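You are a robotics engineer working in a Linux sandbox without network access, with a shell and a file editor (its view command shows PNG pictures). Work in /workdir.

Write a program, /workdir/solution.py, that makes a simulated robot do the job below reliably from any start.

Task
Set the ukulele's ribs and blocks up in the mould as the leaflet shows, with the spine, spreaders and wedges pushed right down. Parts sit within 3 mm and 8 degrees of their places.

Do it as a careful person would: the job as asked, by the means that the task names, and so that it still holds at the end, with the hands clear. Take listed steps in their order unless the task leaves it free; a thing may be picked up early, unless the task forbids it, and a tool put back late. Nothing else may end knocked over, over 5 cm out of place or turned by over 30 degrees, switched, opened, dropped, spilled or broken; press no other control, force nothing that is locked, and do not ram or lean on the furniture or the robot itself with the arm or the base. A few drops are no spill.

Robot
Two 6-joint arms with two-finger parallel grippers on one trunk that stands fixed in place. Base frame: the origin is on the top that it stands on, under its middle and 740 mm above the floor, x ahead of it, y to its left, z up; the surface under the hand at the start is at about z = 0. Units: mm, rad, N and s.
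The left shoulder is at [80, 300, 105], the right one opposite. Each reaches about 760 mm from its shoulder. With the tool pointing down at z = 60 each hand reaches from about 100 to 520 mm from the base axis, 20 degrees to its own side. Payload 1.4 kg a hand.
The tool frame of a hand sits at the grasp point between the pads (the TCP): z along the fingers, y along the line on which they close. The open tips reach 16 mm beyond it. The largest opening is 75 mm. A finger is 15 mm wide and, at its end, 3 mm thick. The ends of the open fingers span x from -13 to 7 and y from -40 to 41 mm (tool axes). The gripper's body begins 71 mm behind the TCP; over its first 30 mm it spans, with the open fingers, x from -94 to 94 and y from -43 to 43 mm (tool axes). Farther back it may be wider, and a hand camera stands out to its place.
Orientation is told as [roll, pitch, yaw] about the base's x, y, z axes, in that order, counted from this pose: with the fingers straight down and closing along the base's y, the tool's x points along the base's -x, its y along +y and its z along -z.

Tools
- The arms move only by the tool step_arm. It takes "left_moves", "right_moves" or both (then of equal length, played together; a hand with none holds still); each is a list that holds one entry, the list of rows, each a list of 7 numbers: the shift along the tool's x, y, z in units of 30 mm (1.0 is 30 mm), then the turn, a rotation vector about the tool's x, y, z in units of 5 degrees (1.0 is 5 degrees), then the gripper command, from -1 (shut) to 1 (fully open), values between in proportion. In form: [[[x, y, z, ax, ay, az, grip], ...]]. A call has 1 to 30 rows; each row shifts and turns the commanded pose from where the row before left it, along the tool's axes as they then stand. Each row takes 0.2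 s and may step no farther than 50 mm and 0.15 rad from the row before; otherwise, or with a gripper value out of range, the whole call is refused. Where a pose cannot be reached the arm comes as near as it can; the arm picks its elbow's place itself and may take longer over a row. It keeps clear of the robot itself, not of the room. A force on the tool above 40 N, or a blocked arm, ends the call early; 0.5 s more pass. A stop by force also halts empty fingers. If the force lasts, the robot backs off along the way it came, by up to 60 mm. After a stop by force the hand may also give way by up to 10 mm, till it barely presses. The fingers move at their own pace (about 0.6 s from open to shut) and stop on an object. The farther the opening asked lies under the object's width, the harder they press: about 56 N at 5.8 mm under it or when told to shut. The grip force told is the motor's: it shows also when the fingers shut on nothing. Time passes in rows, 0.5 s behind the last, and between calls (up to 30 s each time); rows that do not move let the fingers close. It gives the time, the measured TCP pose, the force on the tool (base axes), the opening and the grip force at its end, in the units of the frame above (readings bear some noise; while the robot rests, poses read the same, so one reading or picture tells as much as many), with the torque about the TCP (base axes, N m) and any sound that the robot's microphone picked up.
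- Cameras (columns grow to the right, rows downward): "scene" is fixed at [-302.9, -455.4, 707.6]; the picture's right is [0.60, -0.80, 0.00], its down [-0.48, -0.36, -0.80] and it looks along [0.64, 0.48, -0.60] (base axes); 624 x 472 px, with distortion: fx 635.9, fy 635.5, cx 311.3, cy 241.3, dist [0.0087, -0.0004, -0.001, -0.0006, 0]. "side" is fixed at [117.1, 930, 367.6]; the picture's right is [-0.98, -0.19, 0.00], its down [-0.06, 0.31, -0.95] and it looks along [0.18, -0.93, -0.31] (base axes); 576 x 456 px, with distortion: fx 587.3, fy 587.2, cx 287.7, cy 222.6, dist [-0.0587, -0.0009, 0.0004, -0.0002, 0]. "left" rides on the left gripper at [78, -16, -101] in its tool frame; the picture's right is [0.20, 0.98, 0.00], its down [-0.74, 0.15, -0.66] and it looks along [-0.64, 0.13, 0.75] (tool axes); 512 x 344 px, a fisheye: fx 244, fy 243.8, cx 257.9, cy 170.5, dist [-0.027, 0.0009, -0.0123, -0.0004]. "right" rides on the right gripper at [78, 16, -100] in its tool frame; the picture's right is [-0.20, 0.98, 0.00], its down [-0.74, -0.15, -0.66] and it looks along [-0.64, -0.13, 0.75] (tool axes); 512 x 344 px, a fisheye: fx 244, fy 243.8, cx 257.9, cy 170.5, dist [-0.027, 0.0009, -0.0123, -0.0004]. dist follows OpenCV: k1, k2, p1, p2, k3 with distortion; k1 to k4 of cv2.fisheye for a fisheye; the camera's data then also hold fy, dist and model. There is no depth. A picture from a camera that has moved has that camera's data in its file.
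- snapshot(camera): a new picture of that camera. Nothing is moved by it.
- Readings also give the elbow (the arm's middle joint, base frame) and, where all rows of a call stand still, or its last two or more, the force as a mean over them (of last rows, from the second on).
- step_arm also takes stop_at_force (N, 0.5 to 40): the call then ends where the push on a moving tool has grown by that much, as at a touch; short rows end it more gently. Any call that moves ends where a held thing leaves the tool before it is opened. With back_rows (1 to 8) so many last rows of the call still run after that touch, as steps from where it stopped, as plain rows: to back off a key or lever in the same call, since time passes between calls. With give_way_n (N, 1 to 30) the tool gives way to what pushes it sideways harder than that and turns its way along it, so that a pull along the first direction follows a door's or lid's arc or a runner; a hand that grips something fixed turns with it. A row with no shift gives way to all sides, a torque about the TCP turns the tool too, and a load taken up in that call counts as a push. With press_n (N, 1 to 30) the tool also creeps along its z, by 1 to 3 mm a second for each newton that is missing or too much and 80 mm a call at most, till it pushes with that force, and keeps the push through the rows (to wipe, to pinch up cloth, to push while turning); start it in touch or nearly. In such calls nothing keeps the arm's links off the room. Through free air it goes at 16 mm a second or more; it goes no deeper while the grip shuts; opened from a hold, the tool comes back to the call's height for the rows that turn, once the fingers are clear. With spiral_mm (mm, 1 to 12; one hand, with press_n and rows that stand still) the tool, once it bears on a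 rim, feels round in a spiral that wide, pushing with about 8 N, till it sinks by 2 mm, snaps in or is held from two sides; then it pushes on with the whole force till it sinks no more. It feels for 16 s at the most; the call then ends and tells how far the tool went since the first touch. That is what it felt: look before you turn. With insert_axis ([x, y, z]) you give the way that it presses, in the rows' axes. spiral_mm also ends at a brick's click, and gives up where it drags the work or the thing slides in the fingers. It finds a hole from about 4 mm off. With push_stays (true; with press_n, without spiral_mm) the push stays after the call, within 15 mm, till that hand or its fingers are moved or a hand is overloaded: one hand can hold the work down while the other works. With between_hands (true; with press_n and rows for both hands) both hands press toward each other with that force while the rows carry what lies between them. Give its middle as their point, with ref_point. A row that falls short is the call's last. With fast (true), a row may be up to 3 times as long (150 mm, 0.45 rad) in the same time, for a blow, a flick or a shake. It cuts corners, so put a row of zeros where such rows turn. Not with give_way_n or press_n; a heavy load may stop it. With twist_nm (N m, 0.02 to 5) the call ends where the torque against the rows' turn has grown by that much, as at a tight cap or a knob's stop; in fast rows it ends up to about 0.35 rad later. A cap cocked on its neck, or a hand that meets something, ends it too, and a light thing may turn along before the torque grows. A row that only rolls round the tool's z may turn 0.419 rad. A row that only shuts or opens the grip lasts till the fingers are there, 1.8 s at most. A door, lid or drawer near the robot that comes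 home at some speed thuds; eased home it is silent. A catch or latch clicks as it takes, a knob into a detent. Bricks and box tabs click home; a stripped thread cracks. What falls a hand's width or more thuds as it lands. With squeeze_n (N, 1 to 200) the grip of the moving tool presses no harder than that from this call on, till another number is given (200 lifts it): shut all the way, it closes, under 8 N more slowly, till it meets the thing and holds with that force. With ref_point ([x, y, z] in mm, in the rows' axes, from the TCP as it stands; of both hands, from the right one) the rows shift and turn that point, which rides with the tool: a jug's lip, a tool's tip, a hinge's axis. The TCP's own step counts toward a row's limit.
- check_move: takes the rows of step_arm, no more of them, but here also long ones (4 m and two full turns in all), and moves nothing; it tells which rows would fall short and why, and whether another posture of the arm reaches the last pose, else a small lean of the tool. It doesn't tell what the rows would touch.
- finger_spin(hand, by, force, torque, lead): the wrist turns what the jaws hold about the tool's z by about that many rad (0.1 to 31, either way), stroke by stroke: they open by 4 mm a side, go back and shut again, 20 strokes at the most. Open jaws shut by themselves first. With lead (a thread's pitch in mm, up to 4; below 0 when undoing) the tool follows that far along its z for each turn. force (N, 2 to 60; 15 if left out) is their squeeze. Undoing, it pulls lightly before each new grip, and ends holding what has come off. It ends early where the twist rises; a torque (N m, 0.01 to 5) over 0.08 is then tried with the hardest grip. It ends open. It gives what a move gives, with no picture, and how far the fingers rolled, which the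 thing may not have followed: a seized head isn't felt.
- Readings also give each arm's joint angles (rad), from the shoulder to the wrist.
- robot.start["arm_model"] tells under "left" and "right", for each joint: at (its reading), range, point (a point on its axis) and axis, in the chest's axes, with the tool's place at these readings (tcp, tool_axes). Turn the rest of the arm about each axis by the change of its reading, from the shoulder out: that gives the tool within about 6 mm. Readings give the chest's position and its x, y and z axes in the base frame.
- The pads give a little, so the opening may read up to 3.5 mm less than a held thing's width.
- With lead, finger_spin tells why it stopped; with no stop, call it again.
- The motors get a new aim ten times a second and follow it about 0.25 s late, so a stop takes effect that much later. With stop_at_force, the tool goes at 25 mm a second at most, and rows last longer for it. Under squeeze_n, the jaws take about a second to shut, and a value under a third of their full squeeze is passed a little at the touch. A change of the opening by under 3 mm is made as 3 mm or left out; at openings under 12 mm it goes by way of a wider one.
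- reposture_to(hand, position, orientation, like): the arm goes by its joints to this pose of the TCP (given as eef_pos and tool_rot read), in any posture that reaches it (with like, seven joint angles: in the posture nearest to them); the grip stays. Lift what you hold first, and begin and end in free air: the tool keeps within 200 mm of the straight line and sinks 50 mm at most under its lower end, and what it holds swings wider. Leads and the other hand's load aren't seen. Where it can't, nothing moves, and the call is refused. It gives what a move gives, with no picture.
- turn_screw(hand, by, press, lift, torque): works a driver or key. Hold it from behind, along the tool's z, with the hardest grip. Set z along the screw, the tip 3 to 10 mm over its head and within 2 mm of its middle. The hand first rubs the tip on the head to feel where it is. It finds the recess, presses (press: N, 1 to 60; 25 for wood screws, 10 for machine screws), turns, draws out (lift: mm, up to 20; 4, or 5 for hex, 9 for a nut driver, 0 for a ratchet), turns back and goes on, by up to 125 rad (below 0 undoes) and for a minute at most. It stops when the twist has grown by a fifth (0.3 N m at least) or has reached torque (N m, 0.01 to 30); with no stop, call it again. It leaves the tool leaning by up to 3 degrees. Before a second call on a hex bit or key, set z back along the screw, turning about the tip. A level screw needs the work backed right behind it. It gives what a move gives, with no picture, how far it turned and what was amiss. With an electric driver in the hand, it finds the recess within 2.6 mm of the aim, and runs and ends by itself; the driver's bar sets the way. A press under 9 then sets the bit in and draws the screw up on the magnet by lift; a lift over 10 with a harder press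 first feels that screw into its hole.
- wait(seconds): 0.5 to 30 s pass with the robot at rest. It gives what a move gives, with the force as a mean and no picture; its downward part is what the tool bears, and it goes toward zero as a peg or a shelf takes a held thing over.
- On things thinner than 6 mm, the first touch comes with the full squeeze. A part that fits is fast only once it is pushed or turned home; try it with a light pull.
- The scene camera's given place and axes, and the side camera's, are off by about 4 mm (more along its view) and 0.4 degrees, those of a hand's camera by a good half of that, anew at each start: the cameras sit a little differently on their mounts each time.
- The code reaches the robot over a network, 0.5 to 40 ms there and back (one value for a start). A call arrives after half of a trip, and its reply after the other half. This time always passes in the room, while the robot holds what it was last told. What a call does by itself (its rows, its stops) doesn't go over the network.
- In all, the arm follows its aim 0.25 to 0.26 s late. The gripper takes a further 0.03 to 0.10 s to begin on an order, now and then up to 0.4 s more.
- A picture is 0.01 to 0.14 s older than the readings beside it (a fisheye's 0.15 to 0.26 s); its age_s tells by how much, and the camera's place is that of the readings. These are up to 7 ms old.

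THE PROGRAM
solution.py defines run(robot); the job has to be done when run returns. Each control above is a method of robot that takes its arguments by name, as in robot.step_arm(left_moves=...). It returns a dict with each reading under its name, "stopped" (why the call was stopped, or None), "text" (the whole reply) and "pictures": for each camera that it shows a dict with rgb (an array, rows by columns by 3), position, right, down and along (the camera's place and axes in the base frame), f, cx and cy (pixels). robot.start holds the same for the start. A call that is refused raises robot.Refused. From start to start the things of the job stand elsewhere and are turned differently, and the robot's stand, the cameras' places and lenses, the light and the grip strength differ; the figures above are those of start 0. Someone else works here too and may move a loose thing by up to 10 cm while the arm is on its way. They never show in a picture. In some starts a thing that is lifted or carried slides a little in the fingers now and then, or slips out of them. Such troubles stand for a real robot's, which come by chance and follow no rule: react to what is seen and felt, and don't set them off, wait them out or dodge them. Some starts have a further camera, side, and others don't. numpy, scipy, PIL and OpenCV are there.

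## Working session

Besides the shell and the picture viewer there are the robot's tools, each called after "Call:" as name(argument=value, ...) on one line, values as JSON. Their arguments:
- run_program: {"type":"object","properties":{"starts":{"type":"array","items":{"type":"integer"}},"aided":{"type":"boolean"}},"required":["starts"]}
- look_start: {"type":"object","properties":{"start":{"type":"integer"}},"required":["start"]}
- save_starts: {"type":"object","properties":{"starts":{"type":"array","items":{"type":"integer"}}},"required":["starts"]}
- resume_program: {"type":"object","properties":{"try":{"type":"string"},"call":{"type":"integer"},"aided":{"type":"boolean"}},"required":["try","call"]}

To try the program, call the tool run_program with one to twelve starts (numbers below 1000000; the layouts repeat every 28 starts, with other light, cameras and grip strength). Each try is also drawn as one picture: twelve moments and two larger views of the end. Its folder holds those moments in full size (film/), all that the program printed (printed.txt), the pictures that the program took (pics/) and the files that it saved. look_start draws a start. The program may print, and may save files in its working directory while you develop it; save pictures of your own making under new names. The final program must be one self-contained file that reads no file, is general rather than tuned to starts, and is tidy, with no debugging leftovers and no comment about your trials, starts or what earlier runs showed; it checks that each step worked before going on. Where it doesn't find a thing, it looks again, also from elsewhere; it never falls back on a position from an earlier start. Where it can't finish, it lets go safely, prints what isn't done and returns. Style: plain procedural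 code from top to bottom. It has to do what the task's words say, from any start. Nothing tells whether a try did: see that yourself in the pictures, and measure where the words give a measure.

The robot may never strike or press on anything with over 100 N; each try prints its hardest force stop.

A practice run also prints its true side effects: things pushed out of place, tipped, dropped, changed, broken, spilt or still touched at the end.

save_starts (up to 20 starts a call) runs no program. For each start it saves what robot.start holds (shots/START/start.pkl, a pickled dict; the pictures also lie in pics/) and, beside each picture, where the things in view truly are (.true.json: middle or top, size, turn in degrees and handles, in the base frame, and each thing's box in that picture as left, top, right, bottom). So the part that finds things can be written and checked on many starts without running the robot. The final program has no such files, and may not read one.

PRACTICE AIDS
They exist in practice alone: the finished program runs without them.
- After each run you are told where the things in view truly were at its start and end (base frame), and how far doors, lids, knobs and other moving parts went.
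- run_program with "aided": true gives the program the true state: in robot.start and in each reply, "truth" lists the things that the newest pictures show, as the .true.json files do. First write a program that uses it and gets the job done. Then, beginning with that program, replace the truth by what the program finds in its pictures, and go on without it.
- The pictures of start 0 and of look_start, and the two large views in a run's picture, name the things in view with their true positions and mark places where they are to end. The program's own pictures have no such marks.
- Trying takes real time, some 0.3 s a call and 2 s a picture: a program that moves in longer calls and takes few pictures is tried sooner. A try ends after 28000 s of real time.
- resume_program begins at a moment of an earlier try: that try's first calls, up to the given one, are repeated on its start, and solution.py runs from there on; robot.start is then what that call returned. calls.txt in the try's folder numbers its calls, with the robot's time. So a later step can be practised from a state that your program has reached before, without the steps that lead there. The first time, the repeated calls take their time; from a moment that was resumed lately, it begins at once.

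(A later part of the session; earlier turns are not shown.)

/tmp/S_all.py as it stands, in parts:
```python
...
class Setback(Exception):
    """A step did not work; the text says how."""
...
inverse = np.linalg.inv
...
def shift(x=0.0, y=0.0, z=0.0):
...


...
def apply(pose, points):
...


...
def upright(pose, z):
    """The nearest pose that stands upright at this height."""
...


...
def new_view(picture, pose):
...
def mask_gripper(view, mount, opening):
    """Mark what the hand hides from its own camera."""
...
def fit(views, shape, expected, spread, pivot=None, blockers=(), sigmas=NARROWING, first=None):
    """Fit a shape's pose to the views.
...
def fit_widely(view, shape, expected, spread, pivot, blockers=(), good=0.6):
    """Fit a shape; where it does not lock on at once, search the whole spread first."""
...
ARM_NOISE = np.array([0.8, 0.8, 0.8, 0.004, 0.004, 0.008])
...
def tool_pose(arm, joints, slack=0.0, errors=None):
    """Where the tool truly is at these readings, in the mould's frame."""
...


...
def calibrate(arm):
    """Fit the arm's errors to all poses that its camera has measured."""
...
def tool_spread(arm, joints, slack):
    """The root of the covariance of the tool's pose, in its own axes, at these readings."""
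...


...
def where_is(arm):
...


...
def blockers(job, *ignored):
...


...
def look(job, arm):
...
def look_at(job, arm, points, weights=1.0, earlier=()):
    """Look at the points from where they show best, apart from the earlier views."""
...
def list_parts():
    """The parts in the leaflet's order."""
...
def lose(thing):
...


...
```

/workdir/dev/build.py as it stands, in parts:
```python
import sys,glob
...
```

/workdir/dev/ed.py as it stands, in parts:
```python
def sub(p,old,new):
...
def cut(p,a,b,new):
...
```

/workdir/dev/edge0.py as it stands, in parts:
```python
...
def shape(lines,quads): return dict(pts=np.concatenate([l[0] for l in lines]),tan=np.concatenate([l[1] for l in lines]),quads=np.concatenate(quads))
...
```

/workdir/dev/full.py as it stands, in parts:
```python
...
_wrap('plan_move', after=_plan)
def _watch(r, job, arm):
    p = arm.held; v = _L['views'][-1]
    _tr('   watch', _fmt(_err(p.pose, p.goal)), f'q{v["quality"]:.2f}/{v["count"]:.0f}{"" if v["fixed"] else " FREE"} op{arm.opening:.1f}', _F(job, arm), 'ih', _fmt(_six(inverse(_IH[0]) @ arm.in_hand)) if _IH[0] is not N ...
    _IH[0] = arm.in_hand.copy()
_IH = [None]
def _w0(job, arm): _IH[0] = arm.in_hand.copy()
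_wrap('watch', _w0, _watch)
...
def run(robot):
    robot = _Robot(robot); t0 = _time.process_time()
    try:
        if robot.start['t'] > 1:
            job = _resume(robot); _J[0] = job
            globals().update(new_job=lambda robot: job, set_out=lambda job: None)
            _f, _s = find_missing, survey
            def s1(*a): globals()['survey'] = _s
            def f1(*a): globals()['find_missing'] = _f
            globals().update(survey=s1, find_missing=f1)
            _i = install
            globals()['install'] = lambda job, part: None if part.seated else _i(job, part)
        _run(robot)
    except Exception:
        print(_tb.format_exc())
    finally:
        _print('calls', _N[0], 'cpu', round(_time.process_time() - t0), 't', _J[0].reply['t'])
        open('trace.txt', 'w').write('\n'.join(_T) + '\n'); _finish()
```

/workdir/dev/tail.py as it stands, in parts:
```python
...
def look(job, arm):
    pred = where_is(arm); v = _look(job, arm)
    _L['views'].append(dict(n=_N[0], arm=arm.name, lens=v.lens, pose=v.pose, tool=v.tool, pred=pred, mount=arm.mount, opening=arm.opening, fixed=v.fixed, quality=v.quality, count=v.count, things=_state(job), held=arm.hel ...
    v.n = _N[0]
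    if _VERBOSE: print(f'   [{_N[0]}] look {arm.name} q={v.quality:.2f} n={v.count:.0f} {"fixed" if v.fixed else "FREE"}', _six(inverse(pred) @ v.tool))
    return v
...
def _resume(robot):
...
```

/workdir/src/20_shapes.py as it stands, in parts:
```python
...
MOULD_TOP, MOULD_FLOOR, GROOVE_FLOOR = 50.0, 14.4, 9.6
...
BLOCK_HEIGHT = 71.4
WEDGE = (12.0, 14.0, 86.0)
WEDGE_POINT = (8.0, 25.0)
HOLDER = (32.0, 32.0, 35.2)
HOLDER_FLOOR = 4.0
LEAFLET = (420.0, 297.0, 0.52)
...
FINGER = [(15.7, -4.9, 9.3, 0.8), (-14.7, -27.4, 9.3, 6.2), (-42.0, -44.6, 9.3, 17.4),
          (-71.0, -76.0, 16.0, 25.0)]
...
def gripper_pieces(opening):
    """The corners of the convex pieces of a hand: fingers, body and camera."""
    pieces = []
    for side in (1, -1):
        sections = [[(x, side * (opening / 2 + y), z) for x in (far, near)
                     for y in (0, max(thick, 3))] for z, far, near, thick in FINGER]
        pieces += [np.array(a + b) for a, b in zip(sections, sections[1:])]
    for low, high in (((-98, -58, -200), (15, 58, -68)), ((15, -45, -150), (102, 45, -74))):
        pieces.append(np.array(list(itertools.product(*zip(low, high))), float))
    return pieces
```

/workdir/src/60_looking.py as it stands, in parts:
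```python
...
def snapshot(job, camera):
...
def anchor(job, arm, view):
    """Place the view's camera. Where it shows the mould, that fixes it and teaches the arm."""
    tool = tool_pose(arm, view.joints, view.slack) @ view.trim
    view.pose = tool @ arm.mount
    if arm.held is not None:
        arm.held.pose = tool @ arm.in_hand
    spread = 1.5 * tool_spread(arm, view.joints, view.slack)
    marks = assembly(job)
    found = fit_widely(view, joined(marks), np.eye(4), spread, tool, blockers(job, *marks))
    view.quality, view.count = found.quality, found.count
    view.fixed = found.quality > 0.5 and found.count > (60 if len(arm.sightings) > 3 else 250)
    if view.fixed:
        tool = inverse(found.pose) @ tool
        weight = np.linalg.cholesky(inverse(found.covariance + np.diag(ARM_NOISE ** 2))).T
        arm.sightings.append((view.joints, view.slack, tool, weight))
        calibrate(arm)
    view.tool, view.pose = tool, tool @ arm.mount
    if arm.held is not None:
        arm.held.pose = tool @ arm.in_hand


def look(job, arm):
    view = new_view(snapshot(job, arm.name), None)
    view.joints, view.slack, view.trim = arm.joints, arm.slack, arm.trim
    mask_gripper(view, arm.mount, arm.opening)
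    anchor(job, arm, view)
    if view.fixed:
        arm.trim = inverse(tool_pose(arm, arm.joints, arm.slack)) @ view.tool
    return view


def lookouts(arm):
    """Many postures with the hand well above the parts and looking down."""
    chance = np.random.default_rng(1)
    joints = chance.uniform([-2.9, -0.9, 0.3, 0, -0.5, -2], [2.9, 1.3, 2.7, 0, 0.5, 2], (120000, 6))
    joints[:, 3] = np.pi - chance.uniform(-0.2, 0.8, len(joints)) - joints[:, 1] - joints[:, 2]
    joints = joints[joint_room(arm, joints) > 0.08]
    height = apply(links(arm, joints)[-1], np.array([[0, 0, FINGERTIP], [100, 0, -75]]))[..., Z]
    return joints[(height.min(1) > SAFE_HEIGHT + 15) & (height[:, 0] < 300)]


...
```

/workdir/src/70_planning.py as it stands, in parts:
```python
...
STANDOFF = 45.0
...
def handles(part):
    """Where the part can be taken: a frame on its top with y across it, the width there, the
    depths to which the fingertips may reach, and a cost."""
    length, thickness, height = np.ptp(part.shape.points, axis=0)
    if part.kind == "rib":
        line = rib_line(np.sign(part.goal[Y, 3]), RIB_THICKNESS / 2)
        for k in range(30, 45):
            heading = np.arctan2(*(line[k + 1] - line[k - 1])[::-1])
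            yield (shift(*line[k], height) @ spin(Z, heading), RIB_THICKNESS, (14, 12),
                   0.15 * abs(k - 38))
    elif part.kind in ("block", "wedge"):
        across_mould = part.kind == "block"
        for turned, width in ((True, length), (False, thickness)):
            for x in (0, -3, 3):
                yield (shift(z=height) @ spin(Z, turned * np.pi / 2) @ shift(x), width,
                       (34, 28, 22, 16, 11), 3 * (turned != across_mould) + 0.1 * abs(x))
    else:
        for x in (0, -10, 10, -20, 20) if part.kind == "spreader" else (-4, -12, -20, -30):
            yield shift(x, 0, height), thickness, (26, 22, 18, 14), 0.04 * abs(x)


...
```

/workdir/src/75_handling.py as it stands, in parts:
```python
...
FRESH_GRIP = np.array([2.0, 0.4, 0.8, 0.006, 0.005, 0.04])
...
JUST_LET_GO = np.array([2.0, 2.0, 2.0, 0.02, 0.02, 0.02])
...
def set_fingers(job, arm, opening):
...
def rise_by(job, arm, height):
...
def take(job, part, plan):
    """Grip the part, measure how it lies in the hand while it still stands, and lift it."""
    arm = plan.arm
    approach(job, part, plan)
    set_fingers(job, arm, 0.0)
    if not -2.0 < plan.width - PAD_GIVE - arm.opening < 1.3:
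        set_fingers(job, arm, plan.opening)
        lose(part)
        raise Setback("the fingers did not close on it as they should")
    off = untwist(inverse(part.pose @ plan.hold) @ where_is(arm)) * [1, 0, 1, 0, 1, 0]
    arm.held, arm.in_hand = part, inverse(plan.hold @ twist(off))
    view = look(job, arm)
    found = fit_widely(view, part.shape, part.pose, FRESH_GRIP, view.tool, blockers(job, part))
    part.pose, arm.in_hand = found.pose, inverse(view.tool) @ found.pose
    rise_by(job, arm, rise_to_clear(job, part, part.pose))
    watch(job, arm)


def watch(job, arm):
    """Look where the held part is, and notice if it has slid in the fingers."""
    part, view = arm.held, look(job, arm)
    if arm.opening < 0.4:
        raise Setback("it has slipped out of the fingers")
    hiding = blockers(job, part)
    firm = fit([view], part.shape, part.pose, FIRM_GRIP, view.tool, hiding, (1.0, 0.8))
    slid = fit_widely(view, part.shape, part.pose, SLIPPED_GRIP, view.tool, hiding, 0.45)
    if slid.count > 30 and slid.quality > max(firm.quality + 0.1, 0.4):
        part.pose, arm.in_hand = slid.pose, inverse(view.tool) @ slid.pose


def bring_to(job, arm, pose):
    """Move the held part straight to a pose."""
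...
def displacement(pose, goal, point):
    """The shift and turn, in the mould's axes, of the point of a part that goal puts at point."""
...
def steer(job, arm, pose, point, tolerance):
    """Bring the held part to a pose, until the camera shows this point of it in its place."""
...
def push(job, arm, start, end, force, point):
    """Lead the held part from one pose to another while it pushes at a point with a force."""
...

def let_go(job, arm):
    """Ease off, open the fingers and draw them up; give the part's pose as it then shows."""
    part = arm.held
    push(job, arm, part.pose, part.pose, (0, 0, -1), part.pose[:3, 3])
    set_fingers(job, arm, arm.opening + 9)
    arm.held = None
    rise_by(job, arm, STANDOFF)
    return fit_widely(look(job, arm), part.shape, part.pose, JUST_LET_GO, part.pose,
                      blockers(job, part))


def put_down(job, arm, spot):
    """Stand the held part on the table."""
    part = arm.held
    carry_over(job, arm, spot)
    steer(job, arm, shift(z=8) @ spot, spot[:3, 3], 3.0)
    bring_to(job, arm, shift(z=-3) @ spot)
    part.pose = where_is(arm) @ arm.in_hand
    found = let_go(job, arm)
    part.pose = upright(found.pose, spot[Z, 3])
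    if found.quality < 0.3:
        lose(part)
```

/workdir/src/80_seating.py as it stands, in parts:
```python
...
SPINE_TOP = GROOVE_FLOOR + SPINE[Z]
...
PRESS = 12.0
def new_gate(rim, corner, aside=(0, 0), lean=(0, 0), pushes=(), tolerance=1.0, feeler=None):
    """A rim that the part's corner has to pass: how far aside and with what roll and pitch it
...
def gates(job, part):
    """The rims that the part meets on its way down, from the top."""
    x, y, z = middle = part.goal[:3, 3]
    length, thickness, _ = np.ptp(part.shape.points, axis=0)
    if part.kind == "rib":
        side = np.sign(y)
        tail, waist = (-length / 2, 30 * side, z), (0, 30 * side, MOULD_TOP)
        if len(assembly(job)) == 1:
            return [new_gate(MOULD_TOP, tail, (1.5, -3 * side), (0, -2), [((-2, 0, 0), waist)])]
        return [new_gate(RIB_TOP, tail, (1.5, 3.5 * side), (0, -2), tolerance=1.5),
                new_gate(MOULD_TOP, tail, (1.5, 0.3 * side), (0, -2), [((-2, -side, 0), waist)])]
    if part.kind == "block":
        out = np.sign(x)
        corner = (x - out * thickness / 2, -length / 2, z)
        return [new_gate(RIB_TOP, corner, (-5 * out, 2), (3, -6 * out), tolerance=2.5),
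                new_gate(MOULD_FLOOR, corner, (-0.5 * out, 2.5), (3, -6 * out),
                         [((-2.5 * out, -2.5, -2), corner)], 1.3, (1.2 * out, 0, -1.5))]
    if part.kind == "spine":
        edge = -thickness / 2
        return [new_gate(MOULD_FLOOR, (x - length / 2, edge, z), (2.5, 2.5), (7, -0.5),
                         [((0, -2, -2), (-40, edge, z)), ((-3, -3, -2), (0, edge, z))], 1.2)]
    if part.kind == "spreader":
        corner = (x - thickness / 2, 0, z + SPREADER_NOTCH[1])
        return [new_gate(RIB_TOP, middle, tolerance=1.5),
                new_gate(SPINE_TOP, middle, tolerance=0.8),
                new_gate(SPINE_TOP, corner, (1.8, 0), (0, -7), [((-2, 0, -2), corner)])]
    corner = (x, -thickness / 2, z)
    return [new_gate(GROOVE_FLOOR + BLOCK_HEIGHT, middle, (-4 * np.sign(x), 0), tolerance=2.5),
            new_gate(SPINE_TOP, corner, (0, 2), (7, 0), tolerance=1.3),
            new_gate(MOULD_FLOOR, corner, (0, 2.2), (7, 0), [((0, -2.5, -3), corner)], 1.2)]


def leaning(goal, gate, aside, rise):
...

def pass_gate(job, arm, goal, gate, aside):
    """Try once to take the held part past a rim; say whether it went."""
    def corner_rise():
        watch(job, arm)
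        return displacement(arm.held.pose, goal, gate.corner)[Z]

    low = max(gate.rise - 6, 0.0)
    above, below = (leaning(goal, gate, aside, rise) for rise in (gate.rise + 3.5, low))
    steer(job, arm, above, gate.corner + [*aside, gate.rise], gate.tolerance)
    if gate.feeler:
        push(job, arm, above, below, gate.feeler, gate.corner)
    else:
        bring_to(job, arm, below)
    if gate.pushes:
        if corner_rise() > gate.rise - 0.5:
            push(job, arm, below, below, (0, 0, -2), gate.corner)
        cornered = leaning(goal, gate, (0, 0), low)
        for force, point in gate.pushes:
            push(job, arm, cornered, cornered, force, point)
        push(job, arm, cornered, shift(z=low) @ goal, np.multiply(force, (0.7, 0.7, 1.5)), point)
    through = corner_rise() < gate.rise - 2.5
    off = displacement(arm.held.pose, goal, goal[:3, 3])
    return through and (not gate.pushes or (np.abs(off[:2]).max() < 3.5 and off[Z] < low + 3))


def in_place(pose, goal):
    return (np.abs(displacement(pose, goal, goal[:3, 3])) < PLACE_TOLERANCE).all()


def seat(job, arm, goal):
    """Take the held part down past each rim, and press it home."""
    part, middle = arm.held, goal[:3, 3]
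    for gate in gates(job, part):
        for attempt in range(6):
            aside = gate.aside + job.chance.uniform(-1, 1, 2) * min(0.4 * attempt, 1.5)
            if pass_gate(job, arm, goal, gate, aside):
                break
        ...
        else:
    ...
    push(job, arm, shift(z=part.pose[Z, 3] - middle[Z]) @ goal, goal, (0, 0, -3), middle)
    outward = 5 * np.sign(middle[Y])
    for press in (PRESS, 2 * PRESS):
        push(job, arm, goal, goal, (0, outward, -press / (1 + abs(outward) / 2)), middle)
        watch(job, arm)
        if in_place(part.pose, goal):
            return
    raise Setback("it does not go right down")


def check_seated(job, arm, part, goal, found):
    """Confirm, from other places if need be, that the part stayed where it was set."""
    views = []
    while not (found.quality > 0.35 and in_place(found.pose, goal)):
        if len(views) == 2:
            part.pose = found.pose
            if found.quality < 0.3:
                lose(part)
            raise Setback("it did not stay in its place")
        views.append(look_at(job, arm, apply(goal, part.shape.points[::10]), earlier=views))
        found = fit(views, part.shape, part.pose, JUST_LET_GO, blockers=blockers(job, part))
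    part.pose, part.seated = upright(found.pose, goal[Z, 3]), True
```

```bash
cd /workdir/dev
python3 - <<'EOF'
from ed import *
sub('20_shapes.py','''        sections = [[(x, side * (opening / 2 + y), z) for x in (far, near)
                     for y in (0, max(thick, 3))] for z, far, near, thick in FINGER]
''','''        sections = [[(x, side * (opening / 2 + y), z) for x in (far - min(thick, 5), near)
                     for y in (0, max(thick, 3))] for z, far, near, thick in FINGER]
''')
sub('70_planning.py','''        for x in (0, -10, 10, -20, 20) if part.kind == "spreader" else (-4, -12, -20, -30):
            yield shift(x, 0, height), thickness, (26, 22, 18, 14), 0.04 * abs(x)
''','''        for x in (0, -12, 12, -23, 23, -30, 30) if part.kind == "spreader" else (-4, -12, -20, -30):
            yield shift(x, 0, height), thickness, (26, 22, 18, 14, 11), 0.04 * abs(x)
''')
cut('75_handling.py','def let_go','def put_down','''def let_go(job, arm):
    """Open the fingers and draw them up; give the part's pose as it then shows."""
    part = arm.held
    set_fingers(job, arm, arm.opening + 9)
    arm.held = None
    rise_by(job, arm, STANDOFF)
    return fit_widely(look(job, arm), part.shape, part.pose, JUST_LET_GO, part.pose,
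                      blockers(job, part))


''')
sub('75_handling.py','''    bring_to(job, arm, shift(z=-3) @ spot)
    part.pose = where_is(arm) @ arm.in_hand
    found = let_go(job, arm)
''','''    push(job, arm, shift(z=8) @ spot, shift(z=-1) @ spot, (0, 0, -2), spot[:3, 3])
    part.pose = upright(part.pose, spot[Z, 3])
    found = let_go(job, arm)
''')
cut('80_seating.py','    outward = 5','def check_seated','''    outward = 5 * np.sign(middle[Y])
    for press in (PRESS, 2 * PRESS):
        push(job, arm, goal, goal, (0, outward, -press / (1 + abs(outward) / 2)), middle)
        push(job, arm, goal, goal, (0, 0, -1), middle)
        watch(job, arm)
        if in_place(part.pose, goal):
            return
    if not in_place(shift(z=-4) @ part.pose, goal):
        raise Setback("it does not go right down")


''')
cut('80_seating.py','    views = []\n    while not','    part.pose, part.seated','''    views = []
    while not (found.quality > 0.35 and in_place(found.pose, goal)):
        if len(views) == 2:
            part.pose = found.pose
            if found.quality < 0.3:
                lose(part)
            raise Setback("it did not stay in its place")
        views.append(look_at(job, arm, apply(goal, part.shape.points[::10]), earlier=views))
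        found = max((fit(views, part.shape, pose, JUST_LET_GO, blockers=blockers(job, part))
                     for pose in (goal, part.pose)), key=lambda result: result.quality)
''')
EOF
cd ..; python3 dev/build.py tail full; ls runs/026_start3/*.pkl; echo "026_start3 272" > dev/resume.txt
```

```text
1959 lines
runs/026_start3/ck_0053_left_rib.pkl
runs/026_start3/ck_0094_right_rib.pkl
runs/026_start3/ck_0128_neck_block.pkl
runs/026_start3/ck_0158_tail_block.pkl
runs/026_start3/ck_0190_spine.pkl
runs/026_start3/ck_0221_long_spreader.pkl
runs/026_start3/ck_0272_short_spreader.pkl
runs/026_start3/log.pkl
```

Call:
resume_program(try="026_start3", call=272)

```text
start 3: the program ran to its end; ended at 1297 s after 829 calls; force stops 0; side effects: none; picture: runs/027_start3/film.png
truly, at the start (base frame, mm): bent mahogany rib middle [351.0, -421.0, 28.0], turned -89.0 degrees; bent mahogany rib middle [360.0, -50.0, 28.0], turned 90.0 degrees; wide neck block middle [283.0, -384.0, 36.0], turned -115.0 degrees; narrow tail block middle [104.0, -100.0, 36.0], turned 137.0 degrees; notched spine middle [307.0, -558.0, 20.0], turned 7.0 degrees; long spreader middle [556.0, 35.0, 24.0], turned -173.0 degrees; short spreader middle [162.0, -469.0, 24.0], turned -20.0 degrees; medium spreader middle [200.0, 69.0, 24.0], turned -33.0 degrees; walnut wedge middle [425.0, -382.0, 48.0], turned 0.0 degrees; walnut wedge middle [425.0, -78.0, 48.0], turned 0.0 degrees; brass saddle middle [328.0, 250.0, 7.0], turned -90.0 degrees; black tailpiece middle [380.0, 190.0, 6.0], turned 0.0 degrees; silver bridge bar middle [437.0, 190.0, 6.0], turned 0.0 degrees; brass saddle middle [328.0, 202.0, 7.0], turned -90.0 degrees; brass thumb nut middle [278.0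, 255.0, 5.0], turned -90.0 degrees; brass thumb nut middle [278.0, 206.0, 5.0], turned -90.0 degrees
truly, at the end (base frame, mm): bent mahogany rib middle [359.0, -269.0, 43.0], turned -90.0 degrees; bent mahogany rib middle [359.0, -190.0, 43.0], turned 90.0 degrees; wide neck block middle [466.0, -229.0, 46.0], turned -90.0 degrees; narrow tail block middle [252.0, -230.0, 46.0], turned 90.0 degrees; notched spine middle [360.0, -230.0, 30.0], turned 0.0 degrees; long spreader middle [300.0, -230.0, 39.0], turned 89.0 degrees; short spreader middle [382.0, -230.0, 39.0], turned -90.0 degrees; medium spreader middle [428.0, -230.0, 39.0], turned -90.0 degrees; walnut wedge middle [451.0, -230.0, 54.0], turned 0.0 degrees; walnut wedge middle [267.0, -230.0, 54.0], turned 0.0 degrees; teal bass body middle [345.0, 492.0, 33.0], turned -90.0 degrees; white spacer collar middle [227.0, 250.0, 4.0], turned -90.0 degrees; brass thumb nut middle [278.0, 255.0, 5.0], turned -90.0 degrees; white spacer collar middle [227.0, 198.0, 4.0], turned -90.0 degrees; brass saddle middle [328.0, 250.0, 7.0], turned -90.0 degrees; brass saddle middle [328.0, 202.0, 7.0], turned -90.0 degrees
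[476] Trouble with the neck wedge: it does not go into its place.
[563] Trouble with the neck wedge: it does not go into its place.
[676] Trouble with the neck wedge: it does not go into its place.
[775] Trouble with the neck wedge: it does not go into its place.
[956] Trouble with the tail wedge: it does not go into its place.
[1033] Trouble with the tail wedge: it does not go into its place.
[1101] All parts are in their places.
calls 1101 cpu 68 t 1297.4
```

```bash
cd /workdir; grep -n "SEATED\|PLAN\|TAKEN\|LETGO" runs/027_start3/trace.txt | cut -c1-170; awk '/PLAN neck wedge/{f=1} f' runs/027_start3/trace.txt | head -75 | cut -c1-130; grep -B22 "SEATED neck wedge" runs/027_start3/trace.txt | cut -c1-130;  grep -B22 "SEATED tail wedge" runs/027_start3/trace.txt | cut -c1-130
```

```text
2:[272] PLAN short spreader right cost 2.3 tilt 8 tcp [-31.3   0.   36.2] open 36 w 16.0 src [-198. -240.  -19.] tgt [ 22.   0.  14. -90.]
4:[286] TAKEN short spreader off plan  -2.2   0.0   0.8  -0.1   0.2   0.5 op 15.0
21:[312] LETGO q0.70/77  21.7   0.3  15.2   0.3  -0.1 -90.6
22:[312] SEATED short spreader  -0.8   0.3   0.0   0.0   0.0  -0.6 t 489.2
24:[312] PLAN medium spreader right cost 2.3 tilt 8 tcp [21.7  0.  40.2] open 36 w 16.0 src [-159.  299.  147.] tgt [68.  0. 14. 90.]
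26:[325] TAKEN medium spreader off plan  -0.8   0.0   0.7   0.2  -0.1  -0.5 op 15.0
54:[370] LETGO q0.86/109  66.6  -0.3  15.1   0.2   0.0  90.1
55:[370] SEATED medium spreader  -1.9  -0.3   0.0   0.0   0.0   0.1 t 556.5
57:[370] PLAN neck wedge right cost 2.7 tilt 16 tcp [-2.5  0.  90.7] open 34 w 14.0 src [  65. -152.    0.] tgt [91.  0. 10.  0.]
59:[380] TAKEN neck wedge off plan  -2.4   0.7  -1.1   0.4   0.2  -1.3 op 12.9
333:[858] LETGO q0.63/68  89.8  -1.6  10.5   0.3  -0.2   0.4
334:[858] SEATED neck wedge  -1.2  -1.6   0.0   0.0   0.0   0.4 t 1045.5
336:[858] PLAN tail wedge right cost 3.7 tilt 16 tcp [-0.5 -0.  90.7] open 34 w 14.0 src [  64.  153. -180.] tgt [-93.   0.  10. 180.]
338:[868] TAKEN tail wedge off plan   5.6   0.9  -1.7   0.4  -0.6   1.0 op 12.6
482:[1100] LETGO q0.60/43 -92.2  -0.0  10.3   1.0   0.1 -180.0
483:[1100] SEATED tail wedge   0.5  -0.0   0.0   0.0   0.0   0.0 t 1293.2
[370] PLAN neck wedge right cost 2.7 tilt 16 tcp [-2.5  0.  90.7] open 34 w 14.0 src [  65. -152.    0.] tgt [91.  0. 10.  0.]
[380]    watch -28.3 -151.0  41.9   0.4  -0.5  -3.4 q0.75/570 op12.9 [-6  2 -4] ih 
[380] TAKEN neck wedge off plan  -2.4   0.7  -1.1   0.4   0.2  -1.3 op 12.9
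[382]    watch  -1.9   2.7  82.5   0.2  -0.1   0.5 q0.68/513 op12.9 [-5 -2 -4] ih 
[382]   gate rise 71.4 aside [-4.  0.]
[384]    watch  -3.3   0.8  74.8   0.2  -0.3   0.3 q0.69/552 op12.9 [6 1 4] ih 
[386]    watch  -3.5   0.1  65.1   0.3  -0.2   0.2 q0.69/588 op12.9 [7 2 3] ih 
[386]   -> passed
[386]   gate rise 39.6 aside [0. 2.]
[388]    watch  -1.5  -0.4  44.1   6.6   0.4   0.2 q0.68/622 op12.9 [7 2 3] ih 
[390]    watch  -1.3   1.6  42.8   7.1   0.2   0.2 q0.67/631 op12.9 [6 0 1] ih 
[392]    watch  -1.3   2.0  35.3   7.2   0.4  -0.4 q0.67/646 op12.9 [6 0 2] ih 
[392]   -> passed
[392]   gate rise 4.8 aside [0.  2.2]
[394]    watch  -1.6   1.1   9.1   7.0   0.3  -0.4 q0.65/674 op12.9 [ 5 -1  1] ih 
[396]    watch  -1.6   0.8   7.4   6.8   0.3  -0.1 q0.65/678 op12.9 [7 0 2] ih 
[398]    watch  -1.5   1.3   8.6   6.9   0.3  -0.1 q0.66/675 op12.9 [-2 -1 -3] ih 
[400]    watch  -1.4   1.4   8.9   6.9   0.2  -0.0 q0.66/676 op12.9 [-2 -1 -3] ih 
[402]    watch  -1.5   1.7   6.8   7.0  -0.1   0.2 q0.66/676 op12.9 [ 5 -1  4] ih 
[406]    watch  -1.1   0.7   7.4   0.5  -0.1  -0.3 q0.68/693 op12.9 [-6  0  7] ih 
[406]   -> FAILED
[407]   gate rise 4.8 aside [-0.1  2.5]
[409]    watch  -1.5   0.2   6.3   6.5   0.5  -0.0 q0.63/676 op12.9 [5 1 3] ih 
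[411]    watch  -1.6   0.1   6.5   6.8   0.5   0.0 q0.62/678 op12.9 [5 0 0] ih 
[413]    watch  -1.1   1.4   9.6   7.1   0.1  -0.1 q0.64/675 op12.9 [-1  0 -3] ih 
[415]    watch  -1.2   1.9   6.7   7.1   0.1  -0.1 q0.63/677 op12.9 [ 1 -2 11] ih 
[419]    watch  -1.0   1.2   7.4   0.2  -0.1  -0.2 q0.66/693 op12.9 [-6  0  6] ih 
[419]   -> FAILED
[420]   gate rise 4.8 aside [-0.4  2.4]
[422]    watch  -1.4   0.1   5.3   6.4   0.4  -0.0 q0.63/678 op12.9 [5 2 2] ih 
[424]    watch  -2.1   3.1  12.0   7.2  -0.1   0.2 q0.65/677 op12.9 [ 0  1 -3] ih 
[426]    watch  -1.7   3.6   7.1   7.2   0.6  -0.2 q0.63/679 op12.9 [-7  1 -1] ih 
[428]    watch  -1.1   2.9   6.9   7.2   0.1  -0.3 q0.62/678 op12.9 [6 0 3] ih 
[430]    watch  -0.9   2.8   6.8   7.2  -0.5  -0.3 q0.62/676 op12.9 [5 0 4] ih 
[434]    watch  -0.7   1.6   7.3   0.3  -0.3  -0.3 q0.65/695 op12.9 [-6  1  6] ih 
[434]   -> FAILED
[435]   gate rise 4.8 aside [-1.  3.]
[437]    watch  -1.3  -0.1   5.2   5.9   0.3   0.4 q0.61/674 op12.9 [6 0 2] ih 
[439]    watch  -1.4   4.0  10.8   7.2  -0.2  -0.1 q0.63/680 op12.9 [ 1  2 -2] ih 
[441]    watch  -0.8   5.2   7.0   7.6  -0.2  -0.2 q0.61/683 op12.9 [-1  1  8] ih 
[445]    watch  -0.9   3.3   7.3   0.4  -0.1  -0.0 q0.64/699 op12.9 [-5  0  6] ih 
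[445]   -> FAILED
[446]   gate rise 4.8 aside [0.9 1.4]
[448]    watch  -1.5  -0.5   4.0   6.3   0.5   0.5 q0.62/675 op12.9 [5 2 3] ih 
[450]    watch  -1.2   1.0   9.3   6.8   0.4   0.1 q0.65/675 op12.9 [ 0  0 -3] ih 
[452]    watch  -1.1   3.2   9.0   7.4   0.3  -0.0 q0.64/675 op12.9 [5 1 3] ih 
[454]    watch  -1.0   2.8   8.5   7.2   0.3  -0.0 q0.64/676 op12.9 [-8  0 -3] ih 
[456]    watch  -1.1   1.6   6.5   7.0   0.3  -0.0 q0.64/677 op12.9 [ 2  1 13] ih 
[460]    watch  -0.3   0.4   7.1  -0.0  -0.4  -0.3 q0.64/693 op12.9 [-6  0  5] ih 
[460]   -> FAILED
[461]   gate rise 4.8 aside [1.1 0.9]
[463]    watch  -1.1  -0.5   4.6   6.5   0.5   0.3 q0.64/676 op12.9 [3 0 1] ih 
[465]    watch  -0.7   1.0  10.8   7.0   0.1   0.2 q0.63/672 op12.9 [-2  2 -3] ih 
[467]    watch  -1.3   2.2   8.9   7.2   0.8   0.1 q0.64/680 op12.9 [-6  1 -1] ih 
[469]    watch  -1.0   0.6   6.4   7.0   0.3  -0.1 q0.63/676 op12.9 [6 1 2] ih 
[471]    watch  -0.8   0.4   6.2   7.0   0.2  -0.1 q0.63/677 op12.9 [4 0 4] ih 
[475]    watch  -0.3  -0.3   7.2  -0.5  -0.4  -0.0 q0.64/693 op12.9 [-5  0  6] ih 
[475]   -> FAILED
[476] PRINT Trouble with the neck wedge: it does not go into its place.
[479]    watch  -0.1  -0.5  82.2   0.1   0.1   0.1 q0.66/498 op12.9 [-7 -1 -4] ih 
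[479]   gate rise 71.4 aside [-4.  0.]
[481]    watch   0.9   0.2  71.9  -0.4  -0.5  -0.0 q0.66/522 op12.9 [8 0 3] ih 
[483]    watch  -2.4   0.6  76.1   0.2  -0.5   0.0 q0.67/537 op12.9 [ 1  0 -2] ih 
[485]    watch  -2.1  -0.6  63.0   0.1  -0.1  -0.1 q0.66/587 op12.9 [7 1 2] ih 
[485]   -> passed
[485]   gate rise 39.6 aside [0. 2.]
[487]    watch   0.9   1.4  43.0   6.7  -0.1   0.0 q0.65/616 op12.9 [6 1 3] ih 
[489]    watch   0.6   2.7  35.6   7.2  -0.1   0.2 q0.64/636 op12.9 [6 1 4] ih 
[489]   -> passed
[489]   gate rise 4.8 aside [0.  2.2]
[491]    watch  -0.8   0.2   8.4   6.7   0.2   0.1 q0.62/672 op12.9 [6 1 2] ih 
[493]    watch  -0.7   0.9   7.6   6.8   0.2  -0.2 q0.63/674 op12.9 [ 6 -1  2] ih 
[495]    watch  -0.6   3.1   8.2   7.2   0.1  -0.2 q0.63/676 op12.9 [-2 -1 -3] ih 
[497]    watch  -0.6   3.1   6.4   7.1  -0.4   0.3 q0.62/677 op12.9 [5 0 4] ih 
[501]    watch  -0.3   2.6   7.0   0.3  -0.3  -0.3 q0.64/700 op12.9 [-6  0  6] ih 
[815]    watch  -1.9   2.0   7.7   6.9   0.4   0.0 q0.62/664 op12.9 [-5 -1 -3] ih 
[817]    watch  -2.1   1.9   6.7   6.8   0.5   0.1 q0.61/662 op12.9 [ 0 -2 10] ih 
[821]    watch  -1.0   0.9   7.2   0.3   0.1  -0.3 q0.58/678 op12.9 [-6  0  7] ih 
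[821]   -> FAILED
[822]   gate rise 4.8 aside [0.2 1.4]
[824]    watch  -1.5  -0.2   4.5   6.2   0.3   0.0 q0.61/663 op12.9 [4 1 2] ih 
[826]    watch  -1.6   2.2   8.8   7.2   0.4   0.3 q0.61/662 op12.9 [ 0  1 -4] ih 
[828]    watch  -1.2   2.8   9.8   7.3   0.2   0.2 q0.61/657 op12.9 [-2  0 -3] ih 
[830]    watch  -1.0   2.9  10.0   7.4   0.2  -0.1 q0.62/657 op12.9 [-3  1 -4] ih 
[832]    watch  -1.3   2.1   6.6   7.2   0.2  -0.2 q0.61/662 op12.9 [-1  0 10] ih 
[836]    watch  -0.9   0.9   7.1   0.2   0.1  -0.4 q0.61/679 op12.9 [-7  0  6] ih 
[836]   -> FAILED
[837]   gate rise 4.8 aside [0.5 1. ]
[839]    watch  -1.4  -0.3   5.9   6.1   0.2   0.3 q0.59/661 op12.9 [5 0 2] ih 
[841]    watch  -1.1   2.0  10.2   7.1   0.1   0.3 q0.62/656 op12.9 [-2  1 -2] ih 
[843]    watch  -1.2   2.0   9.6   7.1   0.3  -0.2 q0.61/654 op12.9 [-7  0  0] ih 
[845]    watch  -1.8   0.7   7.1   6.9   0.7  -0.2 q0.60/662 op12.9 [-2  1  2] ih 
[847]    watch  -0.8  -1.0   5.3   6.7  -0.2  -0.2 q0.59/660 op12.9 [4 1 2] ih 
[851]    watch  -1.0  -1.3   2.0  -0.1   0.4  -0.9 q0.63/681 op12.9 [-6 -1  4] ih 
[851]   -> passed
[855]    watch  -1.1  -1.3   2.1  -0.4   0.1   0.2 q0.60/678 op12.9 [-4 -2  8] ih 
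[858] LETGO q0.63/68  89.8  -1.6  10.5   0.3  -0.2   0.4
[858] SEATED neck wedge  -1.2  -1.6   0.0   0.0   0.0   0.4 t 1045.5
[1059]    watch  -0.1   3.3   6.1   7.3  -0.3  -0.1 q0.71/810 op12.6 [1 2 7] ih 
[1063]    watch   0.1   2.4   6.6   0.7  -0.0   0.2 q0.69/824 op12.6 [-4 -1  7] ih 
[1063]   -> FAILED
[1064]   gate rise 4.8 aside [-0.2  2.4]
[1066]    watch  -0.0   2.6   7.1   6.5   0.3   0.1 q0.69/823 op12.6 [3 3 3] ih 
[1068]    watch   0.1   3.5   6.1   7.2  -0.6   0.2 q0.70/807 op12.6 [1 1 7] ih 
[1072]    watch   0.7   2.6   6.5   0.7  -0.2   0.0 q0.68/825 op12.6 [-2  0  9] ih 
[1072]   -> FAILED
[1073]   gate rise 4.8 aside [0.7 1.6]
[1075]    watch   0.6   1.5   7.4   6.5   0.1   0.3 q0.68/836 op12.6 [2 1 2] ih 
[1077]    watch   0.6   2.7   5.9   7.1  -0.3   0.3 q0.69/823 op12.6 [1 1 7] ih 
[1081]    watch   1.2   2.0   6.4   0.5  -0.5   0.1 q0.68/821 op12.6 [-2 -1  7] ih 
[1081]   -> FAILED
[1082]   gate rise 4.8 aside [0.9 1.1]
[1084]    watch   1.0  -1.0   7.3   6.3  -0.1   0.1 q0.69/832 op12.6 [2 0 4] ih 
[1086]    watch  -0.9   3.2   7.8   7.5   0.3   0.2 q0.70/812 op12.6 [ 0  2 -3] ih 
[1088]    watch  -0.1   1.5  10.4   7.2   0.2  -0.1 q0.69/837 op12.6 [-1  1 -2] ih 
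[1090]    watch   0.8   0.2   2.3   6.7  -0.3  -0.3 q0.70/820 op12.6 [ 2 -2  6] ih 
[1093]    watch   0.9   0.1   1.5  -0.2  -0.2   0.5 q0.67/819 op12.6 [-2 -1  3] ih 
[1093]   -> passed
[1097]    watch   1.0   0.3   1.5  -0.0  -0.6   0.1 q0.69/800 op12.6 [2 0 5] ih 
[1100] LETGO q0.60/43 -92.2  -0.0  10.3   1.0   0.1 -180.0
[1100] SEATED tail wedge   0.5  -0.0   0.0   0.0   0.0   0.0 t 1293.2
```

```bash
cd /workdir/dev; head -3 ../runs/027_start3/calls.txt | cut -c1-150; wc -l ../runs/027_start3/calls.txt; ls ../runs/027_start3/*.pkl; python3 - <<'EOF'
from ed import *
sub('20_shapes.py','WEDGE = (12.0, 14.0, 86.0)','WEDGE = (12.0, 14.0, 87.0)')
sub('20_shapes.py','HOLDER_FLOOR = 4.0','HOLDER_FLOOR = 3.5')
sub('60_looking.py','''    if view.fixed:
        tool = inverse(found.pose) @ tool
        weight = np.linalg.cholesky(inverse(found.covariance + np.diag(ARM_NOISE ** 2))).T
        arm.sightings.append((view.joints, view.slack, tool, weight))
        calibrate(arm)
''','''    if view.fixed:
        tool = inverse(found.pose) @ tool
    if view.fixed and not view.touching:
        weight = np.linalg.cholesky(inverse(found.covariance + np.diag(ARM_NOISE ** 2))).T
        arm.sightings.append((view.joints, view.slack, tool, weight))
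        calibrate(arm)
''')
sub('60_looking.py','''    spread = 1.5 * tool_spread(arm, view.joints, view.slack)
''','''    spread = (3 if view.touching else 1.5) * tool_spread(arm, view.joints, view.slack)
''')
cut('60_looking.py','def look(job, arm):','def lookouts','''def look(job, arm, touching=False):
    """Take a picture with the hand. An arm that is touching something bends, and learns nothing."""
    view = new_view(snapshot(job, arm.name), None)
    view.joints, view.slack, view.trim, view.touching = arm.joints, arm.slack, arm.trim, touching
    mask_gripper(view, arm.mount, arm.opening)
    anchor(job, arm, view)
    if view.fixed and not touching:
        arm.trim = inverse(tool_pose(arm, arm.joints, arm.slack)) @ view.tool
    return view


''')
sub('75_handling.py','''def watch(job, arm):
    """Look where the held part is, and notice if it has slid in the fingers."""
    part, view = arm.held, look(job, arm)
''','''def watch(job, arm, touching=False):
    """Look where the held part is, and notice if it has slid in the fingers."""
    part, view = arm.held, look(job, arm, touching)
''')
sub('75_handling.py','''    view = look(job, arm)
    found = fit_widely(view, part.shape, part.pose, FRESH_GRIP''','''    view = look(job, arm, touching=True)
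    found = fit_widely(view, part.shape, part.pose, FRESH_GRIP''')
cut('80_seating.py','def pass_gate','def in_place','''def pass_gate(job, arm, goal, gate, aside):
    """Try once to take the held part past a rim; say whether it went."""
    def corner_rise():
        watch(job, arm, touching=True)
        return displacement(arm.held.pose, goal, gate.corner)[Z]

    low = max(gate.rise - 6, 0.0)
    above, below = (leaning(goal, gate, aside, rise) for rise in (gate.rise + 3.5, low))
    steer(job, arm, above, gate.corner + [*aside, gate.rise], gate.tolerance)
    if gate.feeler:
        push(job, arm, above, below, gate.feeler, gate.corner)
    else:
        bring_to(job, arm, below)
    rise = corner_rise()
    if gate.pushes:
        if rise > gate.rise - 0.5:
            push(job, arm, below, below, (0, 0, -2), gate.corner)
            rise = corner_rise()
        eased, dipped = (leaning(goal, gate, (0, 0), z) for z in (max(rise - 1, low), low))
        for force, point in gate.pushes:
            push(job, arm, eased, eased, (*force, -0.7), point)
        push(job, arm, eased, dipped, (*force, -1.5), point)
        push(job, arm, dipped, shift(z=low) @ goal, (*np.multiply(force, 0.7), -3), point)
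        rise = corner_rise()
    off = displacement(arm.held.pose, goal, goal[:3, 3])
    return rise < gate.rise - 2 and (not gate.pushes
                                     or (np.abs(off[:2]).max() < 3.5 and off[Z] < low + 3))


''')
sub('80_seating.py','[((-2, 0, 0), waist)]','[((-2, 0), waist)]')
sub('80_seating.py','[((-2, -side, 0), waist)]','[((-2, -side), waist)]')
sub('80_seating.py','[((-2.5 * out, -2.5, -2), corner)]','[((-2.5 * out, -2.5), corner)]')
sub('80_seating.py','[((0, -2, -2), (-40, edge, z)), ((-3, -3, -2), (0, edge, z))]','[((0, -2), (-40, edge, z)), ((-3, -3), (0, edge, z))]')
sub('80_seating.py','[((-2, 0, -2), corner)]','[((-2, 0), corner)]')
sub('80_seating.py','''            new_gate(SPINE_TOP, corner, (0, 2), (7, 0), tolerance=1.3),
            new_gate(MOULD_FLOOR, corner, (0, 2.2), (7, 0), [((0, -2.5, -3), corner)], 1.2)]''','''            new_gate(SPINE_TOP, corner, (0, 2), (6, 0), tolerance=1.3),
            new_gate(MOULD_FLOOR, corner, (0, 2.2), (11, 0), [((0, -3), corner)], 1.5)]''')
sub('80_seating.py','''        watch(job, arm)
        if in_place''','''        watch(job, arm, touching=True)
        if in_place''')
EOF
sed -i 's/^def look(job, arm):/def look(job, arm, touching=False):/; s/v = _look(job, arm)$/v = _look(job, arm, touching)/' tail.py
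sed -i 's/^def _watch(r, job, arm):/def _watch(r, job, arm, touching=False):/; s/^def _w0(job, arm):/def _w0(job, arm, touching=False):/' full.py
python3 - <<'EOF'
s=open('/workdir/dev/full.py').read()
s=s.replace("job = _resume(robot); _J[0] = job","job = _resume(robot); _J[0] = job\n            for p, q in zip(job.parts, list_parts()): p.shape, p.goal = q.shape, q.goal")
open('/workdir/dev/full.py','w').write(s)
EOF
cd ..; python3 dev/build.py tail full; echo "027_start3 370" > dev/resume.txt
```

```text
1 1.9 s step_arm
2 4.0 s step_arm
3 4.0 s snapshot
1101 ../runs/027_start3/calls.txt
../runs/027_start3/ck_0272_short_spreader.pkl
../runs/027_start3/ck_0312_medium_spreader.pkl
../runs/027_start3/ck_0370_neck_wedge.pkl
../runs/027_start3/ck_0858_tail_wedge.pkl
../runs/027_start3/log.pkl
1966 lines
```

Call:
resume_program(try="027_start3", call=370)

```text
start 3: the program ran to its end; ended at 647 s after 75 calls; force stops 0; side effects: none; picture: runs/028_start3/film.png
truly, at the start (base frame, mm): bent mahogany rib middle [351.0, -421.0, 28.0], turned -89.0 degrees; bent mahogany rib middle [360.0, -50.0, 28.0], turned 90.0 degrees; wide neck block middle [283.0, -384.0, 36.0], turned -115.0 degrees; narrow tail block middle [104.0, -100.0, 36.0], turned 137.0 degrees; notched spine middle [307.0, -558.0, 20.0], turned 7.0 degrees; long spreader middle [556.0, 35.0, 24.0], turned -173.0 degrees; short spreader middle [162.0, -469.0, 24.0], turned -20.0 degrees; medium spreader middle [200.0, 69.0, 24.0], turned -33.0 degrees; walnut wedge middle [425.0, -382.0, 48.0], turned 0.0 degrees; walnut wedge middle [425.0, -78.0, 48.0], turned 0.0 degrees; brass saddle middle [328.0, 250.0, 7.0], turned -90.0 degrees; black tailpiece middle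 [380.0, 190.0, 6.0], turned 0.0 degrees; silver bridge bar middle [437.0, 190.0, 6.0], turned 0.0 degrees; brass saddle middle [328.0, 202.0, 7.0], turned -90.0 degrees; brass thumb nut middle [278.0, 255.0, 5.0], turned -90.0 degrees; brass thumb nut middle [278.0, 206.0, 5.0], turned -90.0 degrees
truly, at the end (base frame, mm): bent mahogany rib middle [360.0, -270.0, 43.0], turned -90.0 degrees; bent mahogany rib middle [360.0, -189.0, 43.0], turned 90.0 degrees; wide neck block middle [467.0, -230.0, 46.0], turned -90.0 degrees; narrow tail block middle [253.0, -231.0, 46.0], turned 90.0 degrees; notched spine middle [360.0, -229.0, 30.0], turned 0.0 degrees; long spreader middle [300.0, -229.0, 39.0], turned 89.0 degrees; short spreader middle [382.0, -230.0, 39.0], turned -90.0 degrees; medium spreader middle [428.0, -230.0, 39.0], turned -90.0 degrees; walnut wedge middle [452.0, -230.0, 54.0], turned 0.0 degrees; walnut wedge middle [268.0, -231.0, 54.0], turned 0.0 degrees; teal bass body middle [345.0, 492.0, 33.0], turned -90.0 degrees; brass thumb nut middle [278.0, 255.0, 5.0], turned -90.0 degrees; white spacer collar middle [227.0, 198.0, 4.0], turned -90.0 degrees; brass saddle middle [328.0, 250.0, 7.0], turned -90.0 degrees; brass thumb nut middle [278.0, 206.0, 5.0], turned -90.0 degrees; brass saddle middle [328.0, 202.0, 7.0], turned -90.0 degrees
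[445] All parts are in their places.
calls 445 cpu 4 t 647.0
```

```bash
cd /workdir; d=$(ls -d runs/* | tail -1); cut -c1-130 $d/trace.txt | head -80
```

```text
[370] == checkpoint t 556.5 neck wedge
[370] PLAN neck wedge right cost 2.7 tilt 16 tcp [-2.5  0.  91.7] open 34 w 14.0 src [  65. -152.    0.] tgt [91.  0. 10.  0.]
[380]    watch -28.8 -150.5  39.9   0.6  -0.2  -2.5 q0.75/573 op12.9 [-5  1 -4] ih 
[380] TAKEN neck wedge off plan  -2.8   0.3  -1.8   0.2   0.6  -0.6 op 12.9
[382]    watch  -0.3   2.9  84.3   0.4  -0.5   0.6 q0.70/490 op12.9 [-5 -1 -4] ih 
[382]   gate rise 71.4 aside [-4.  0.]
[384]    watch  -2.7   0.5  75.5   0.2  -0.4   0.2 q0.69/531 op12.9 [6 2 4] ih 
[386]    watch  -4.6  -0.8  64.2   0.2   0.1  -0.3 q0.68/594 op12.9 [6 2 4] ih 
[386]   -> passed
[386]   gate rise 39.6 aside [0. 2.]
[388]    watch   0.3  -0.4  42.8   5.0  -0.5   0.7 q0.69/627 op12.9 [6 2 3] ih   2.1  -1.1  -0.2  -0.7  -0.9   0.5
[390]    watch  -2.2   2.1  42.5   6.1   0.5  -0.1 q0.68/646 op12.9 [-6  1 -4] ih 
[392]    watch   0.1   2.2  44.0   6.3   0.2  -0.2 q0.66/635 op12.9 [-8  0 -3] ih 
[394]    watch  -0.0  -0.4  34.8   5.8  -0.1  -0.2 q0.65/648 op12.9 [6 0 3] ih 
[394]   -> passed
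[394]   gate rise 4.8 aside [0.  2.2]
[396]    watch  -0.3   2.1  11.0  11.1   0.3  -0.0 q0.63/676 op12.9 [7 0 2] ih 
[398]    watch  -0.3   2.7   4.9  11.3  -0.0   0.1 q0.63/676 op12.9 [6 0 4] ih 
[402]    watch  -0.4  -1.7   0.8  -0.6  -0.0  -0.2 q0.66/701 op12.9 [-6  0  2] ih 
[402]   -> passed
[406]    watch  -0.3  -1.5   0.9  -0.5   0.0  -0.3 q0.66/703 op12.9 [-5 -1  0] ih 
[409] LETGO q0.61/65  90.5  -0.5  10.2   0.2  -0.2  -0.8
[409] SEATED neck wedge  -0.5  -0.5   0.0   0.0   0.0  -0.8 t 601.5
[409] == checkpoint t 601.5 tail wedge
[409] PLAN tail wedge right cost 3.4 tilt 16 tcp [ 2.5 -0.  91.7] open 34 w 14.0 src [  64.  153. -180.] tgt [-93.   0.  10. 180.]
[419]    watch 155.7 152.7  40.2   0.2   0.2  -1.5 q0.69/807 op12.9 [-6 -4 -4] ih 
[419] TAKEN tail wedge off plan   4.0   0.1   0.1   0.0  -0.4  -0.1 op 12.9
[421]    watch  -5.7  -2.2  79.4  -0.2   1.1  -0.1 q0.71/850 op12.9 [0 2 1] ih 
[421]   gate rise 71.4 aside [4. 0.]
[423]    watch   6.4   1.9  75.1   0.3  -0.4   0.3 q0.71/865 op12.9 [-1  0  3] ih 
[425]    watch   4.9   0.4  65.1   0.0  -0.1  -0.0 q0.70/869 op12.9 [3 2 2] ih 
[425]   -> passed
[425]   gate rise 39.6 aside [0. 2.]
[427]    watch   0.3   1.5  43.4   5.7  -0.3  -0.0 q0.72/868 op12.9 [3 2 2] ih 
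[429]    watch   0.3   2.0  34.2   6.1  -0.1   0.0 q0.72/862 op12.9 [3 1 2] ih 
[429]   -> passed
[429]   gate rise 4.8 aside [0.  2.2]
[431]    watch  -0.5   2.0  10.0  11.2   0.0  -0.5 q0.72/822 op12.9 [2 1 2] ih 
[433]    watch  -0.2   2.4   4.0  11.3   0.3   0.2 q0.72/825 op12.9 [ 0 -1  8] ih 
[437]    watch  -0.1  -1.3   0.0  -0.2   0.1  -0.2 q0.71/807 op12.9 [-2 -1  0] ih 
[437]   -> passed
[441]    watch  -0.2  -1.1   0.0  -0.2   0.2  -0.0 q0.71/805 op12.9 [-3 -1 -1] ih 
[444] LETGO q0.56/44 -92.7  -0.7   9.0   0.3   0.4 179.8
[444] SEATED tail wedge  -0.0  -0.7   0.0   0.0   0.0  -0.2 t 643.0
[445] PRINT All parts are in their places.
```

```bash
cd /workdir; ls runs/028_start3 | head -20; ls runs/028_start3/film | head -30
```

```text
calls.txt
ck_0370_neck_wedge.pkl
ck_0409_tail_wedge.pkl
film
film.png
log.pkl
pics
printed.txt
solution.py
trace.txt
00_431s.png
01_454s.png
02_454s.png
03_479s.png
04_505s.png
05_532s.png
06_532s.png
07_561s.png
08_593s.png
09_626s.png
10_626s.png
11_647s.png
```

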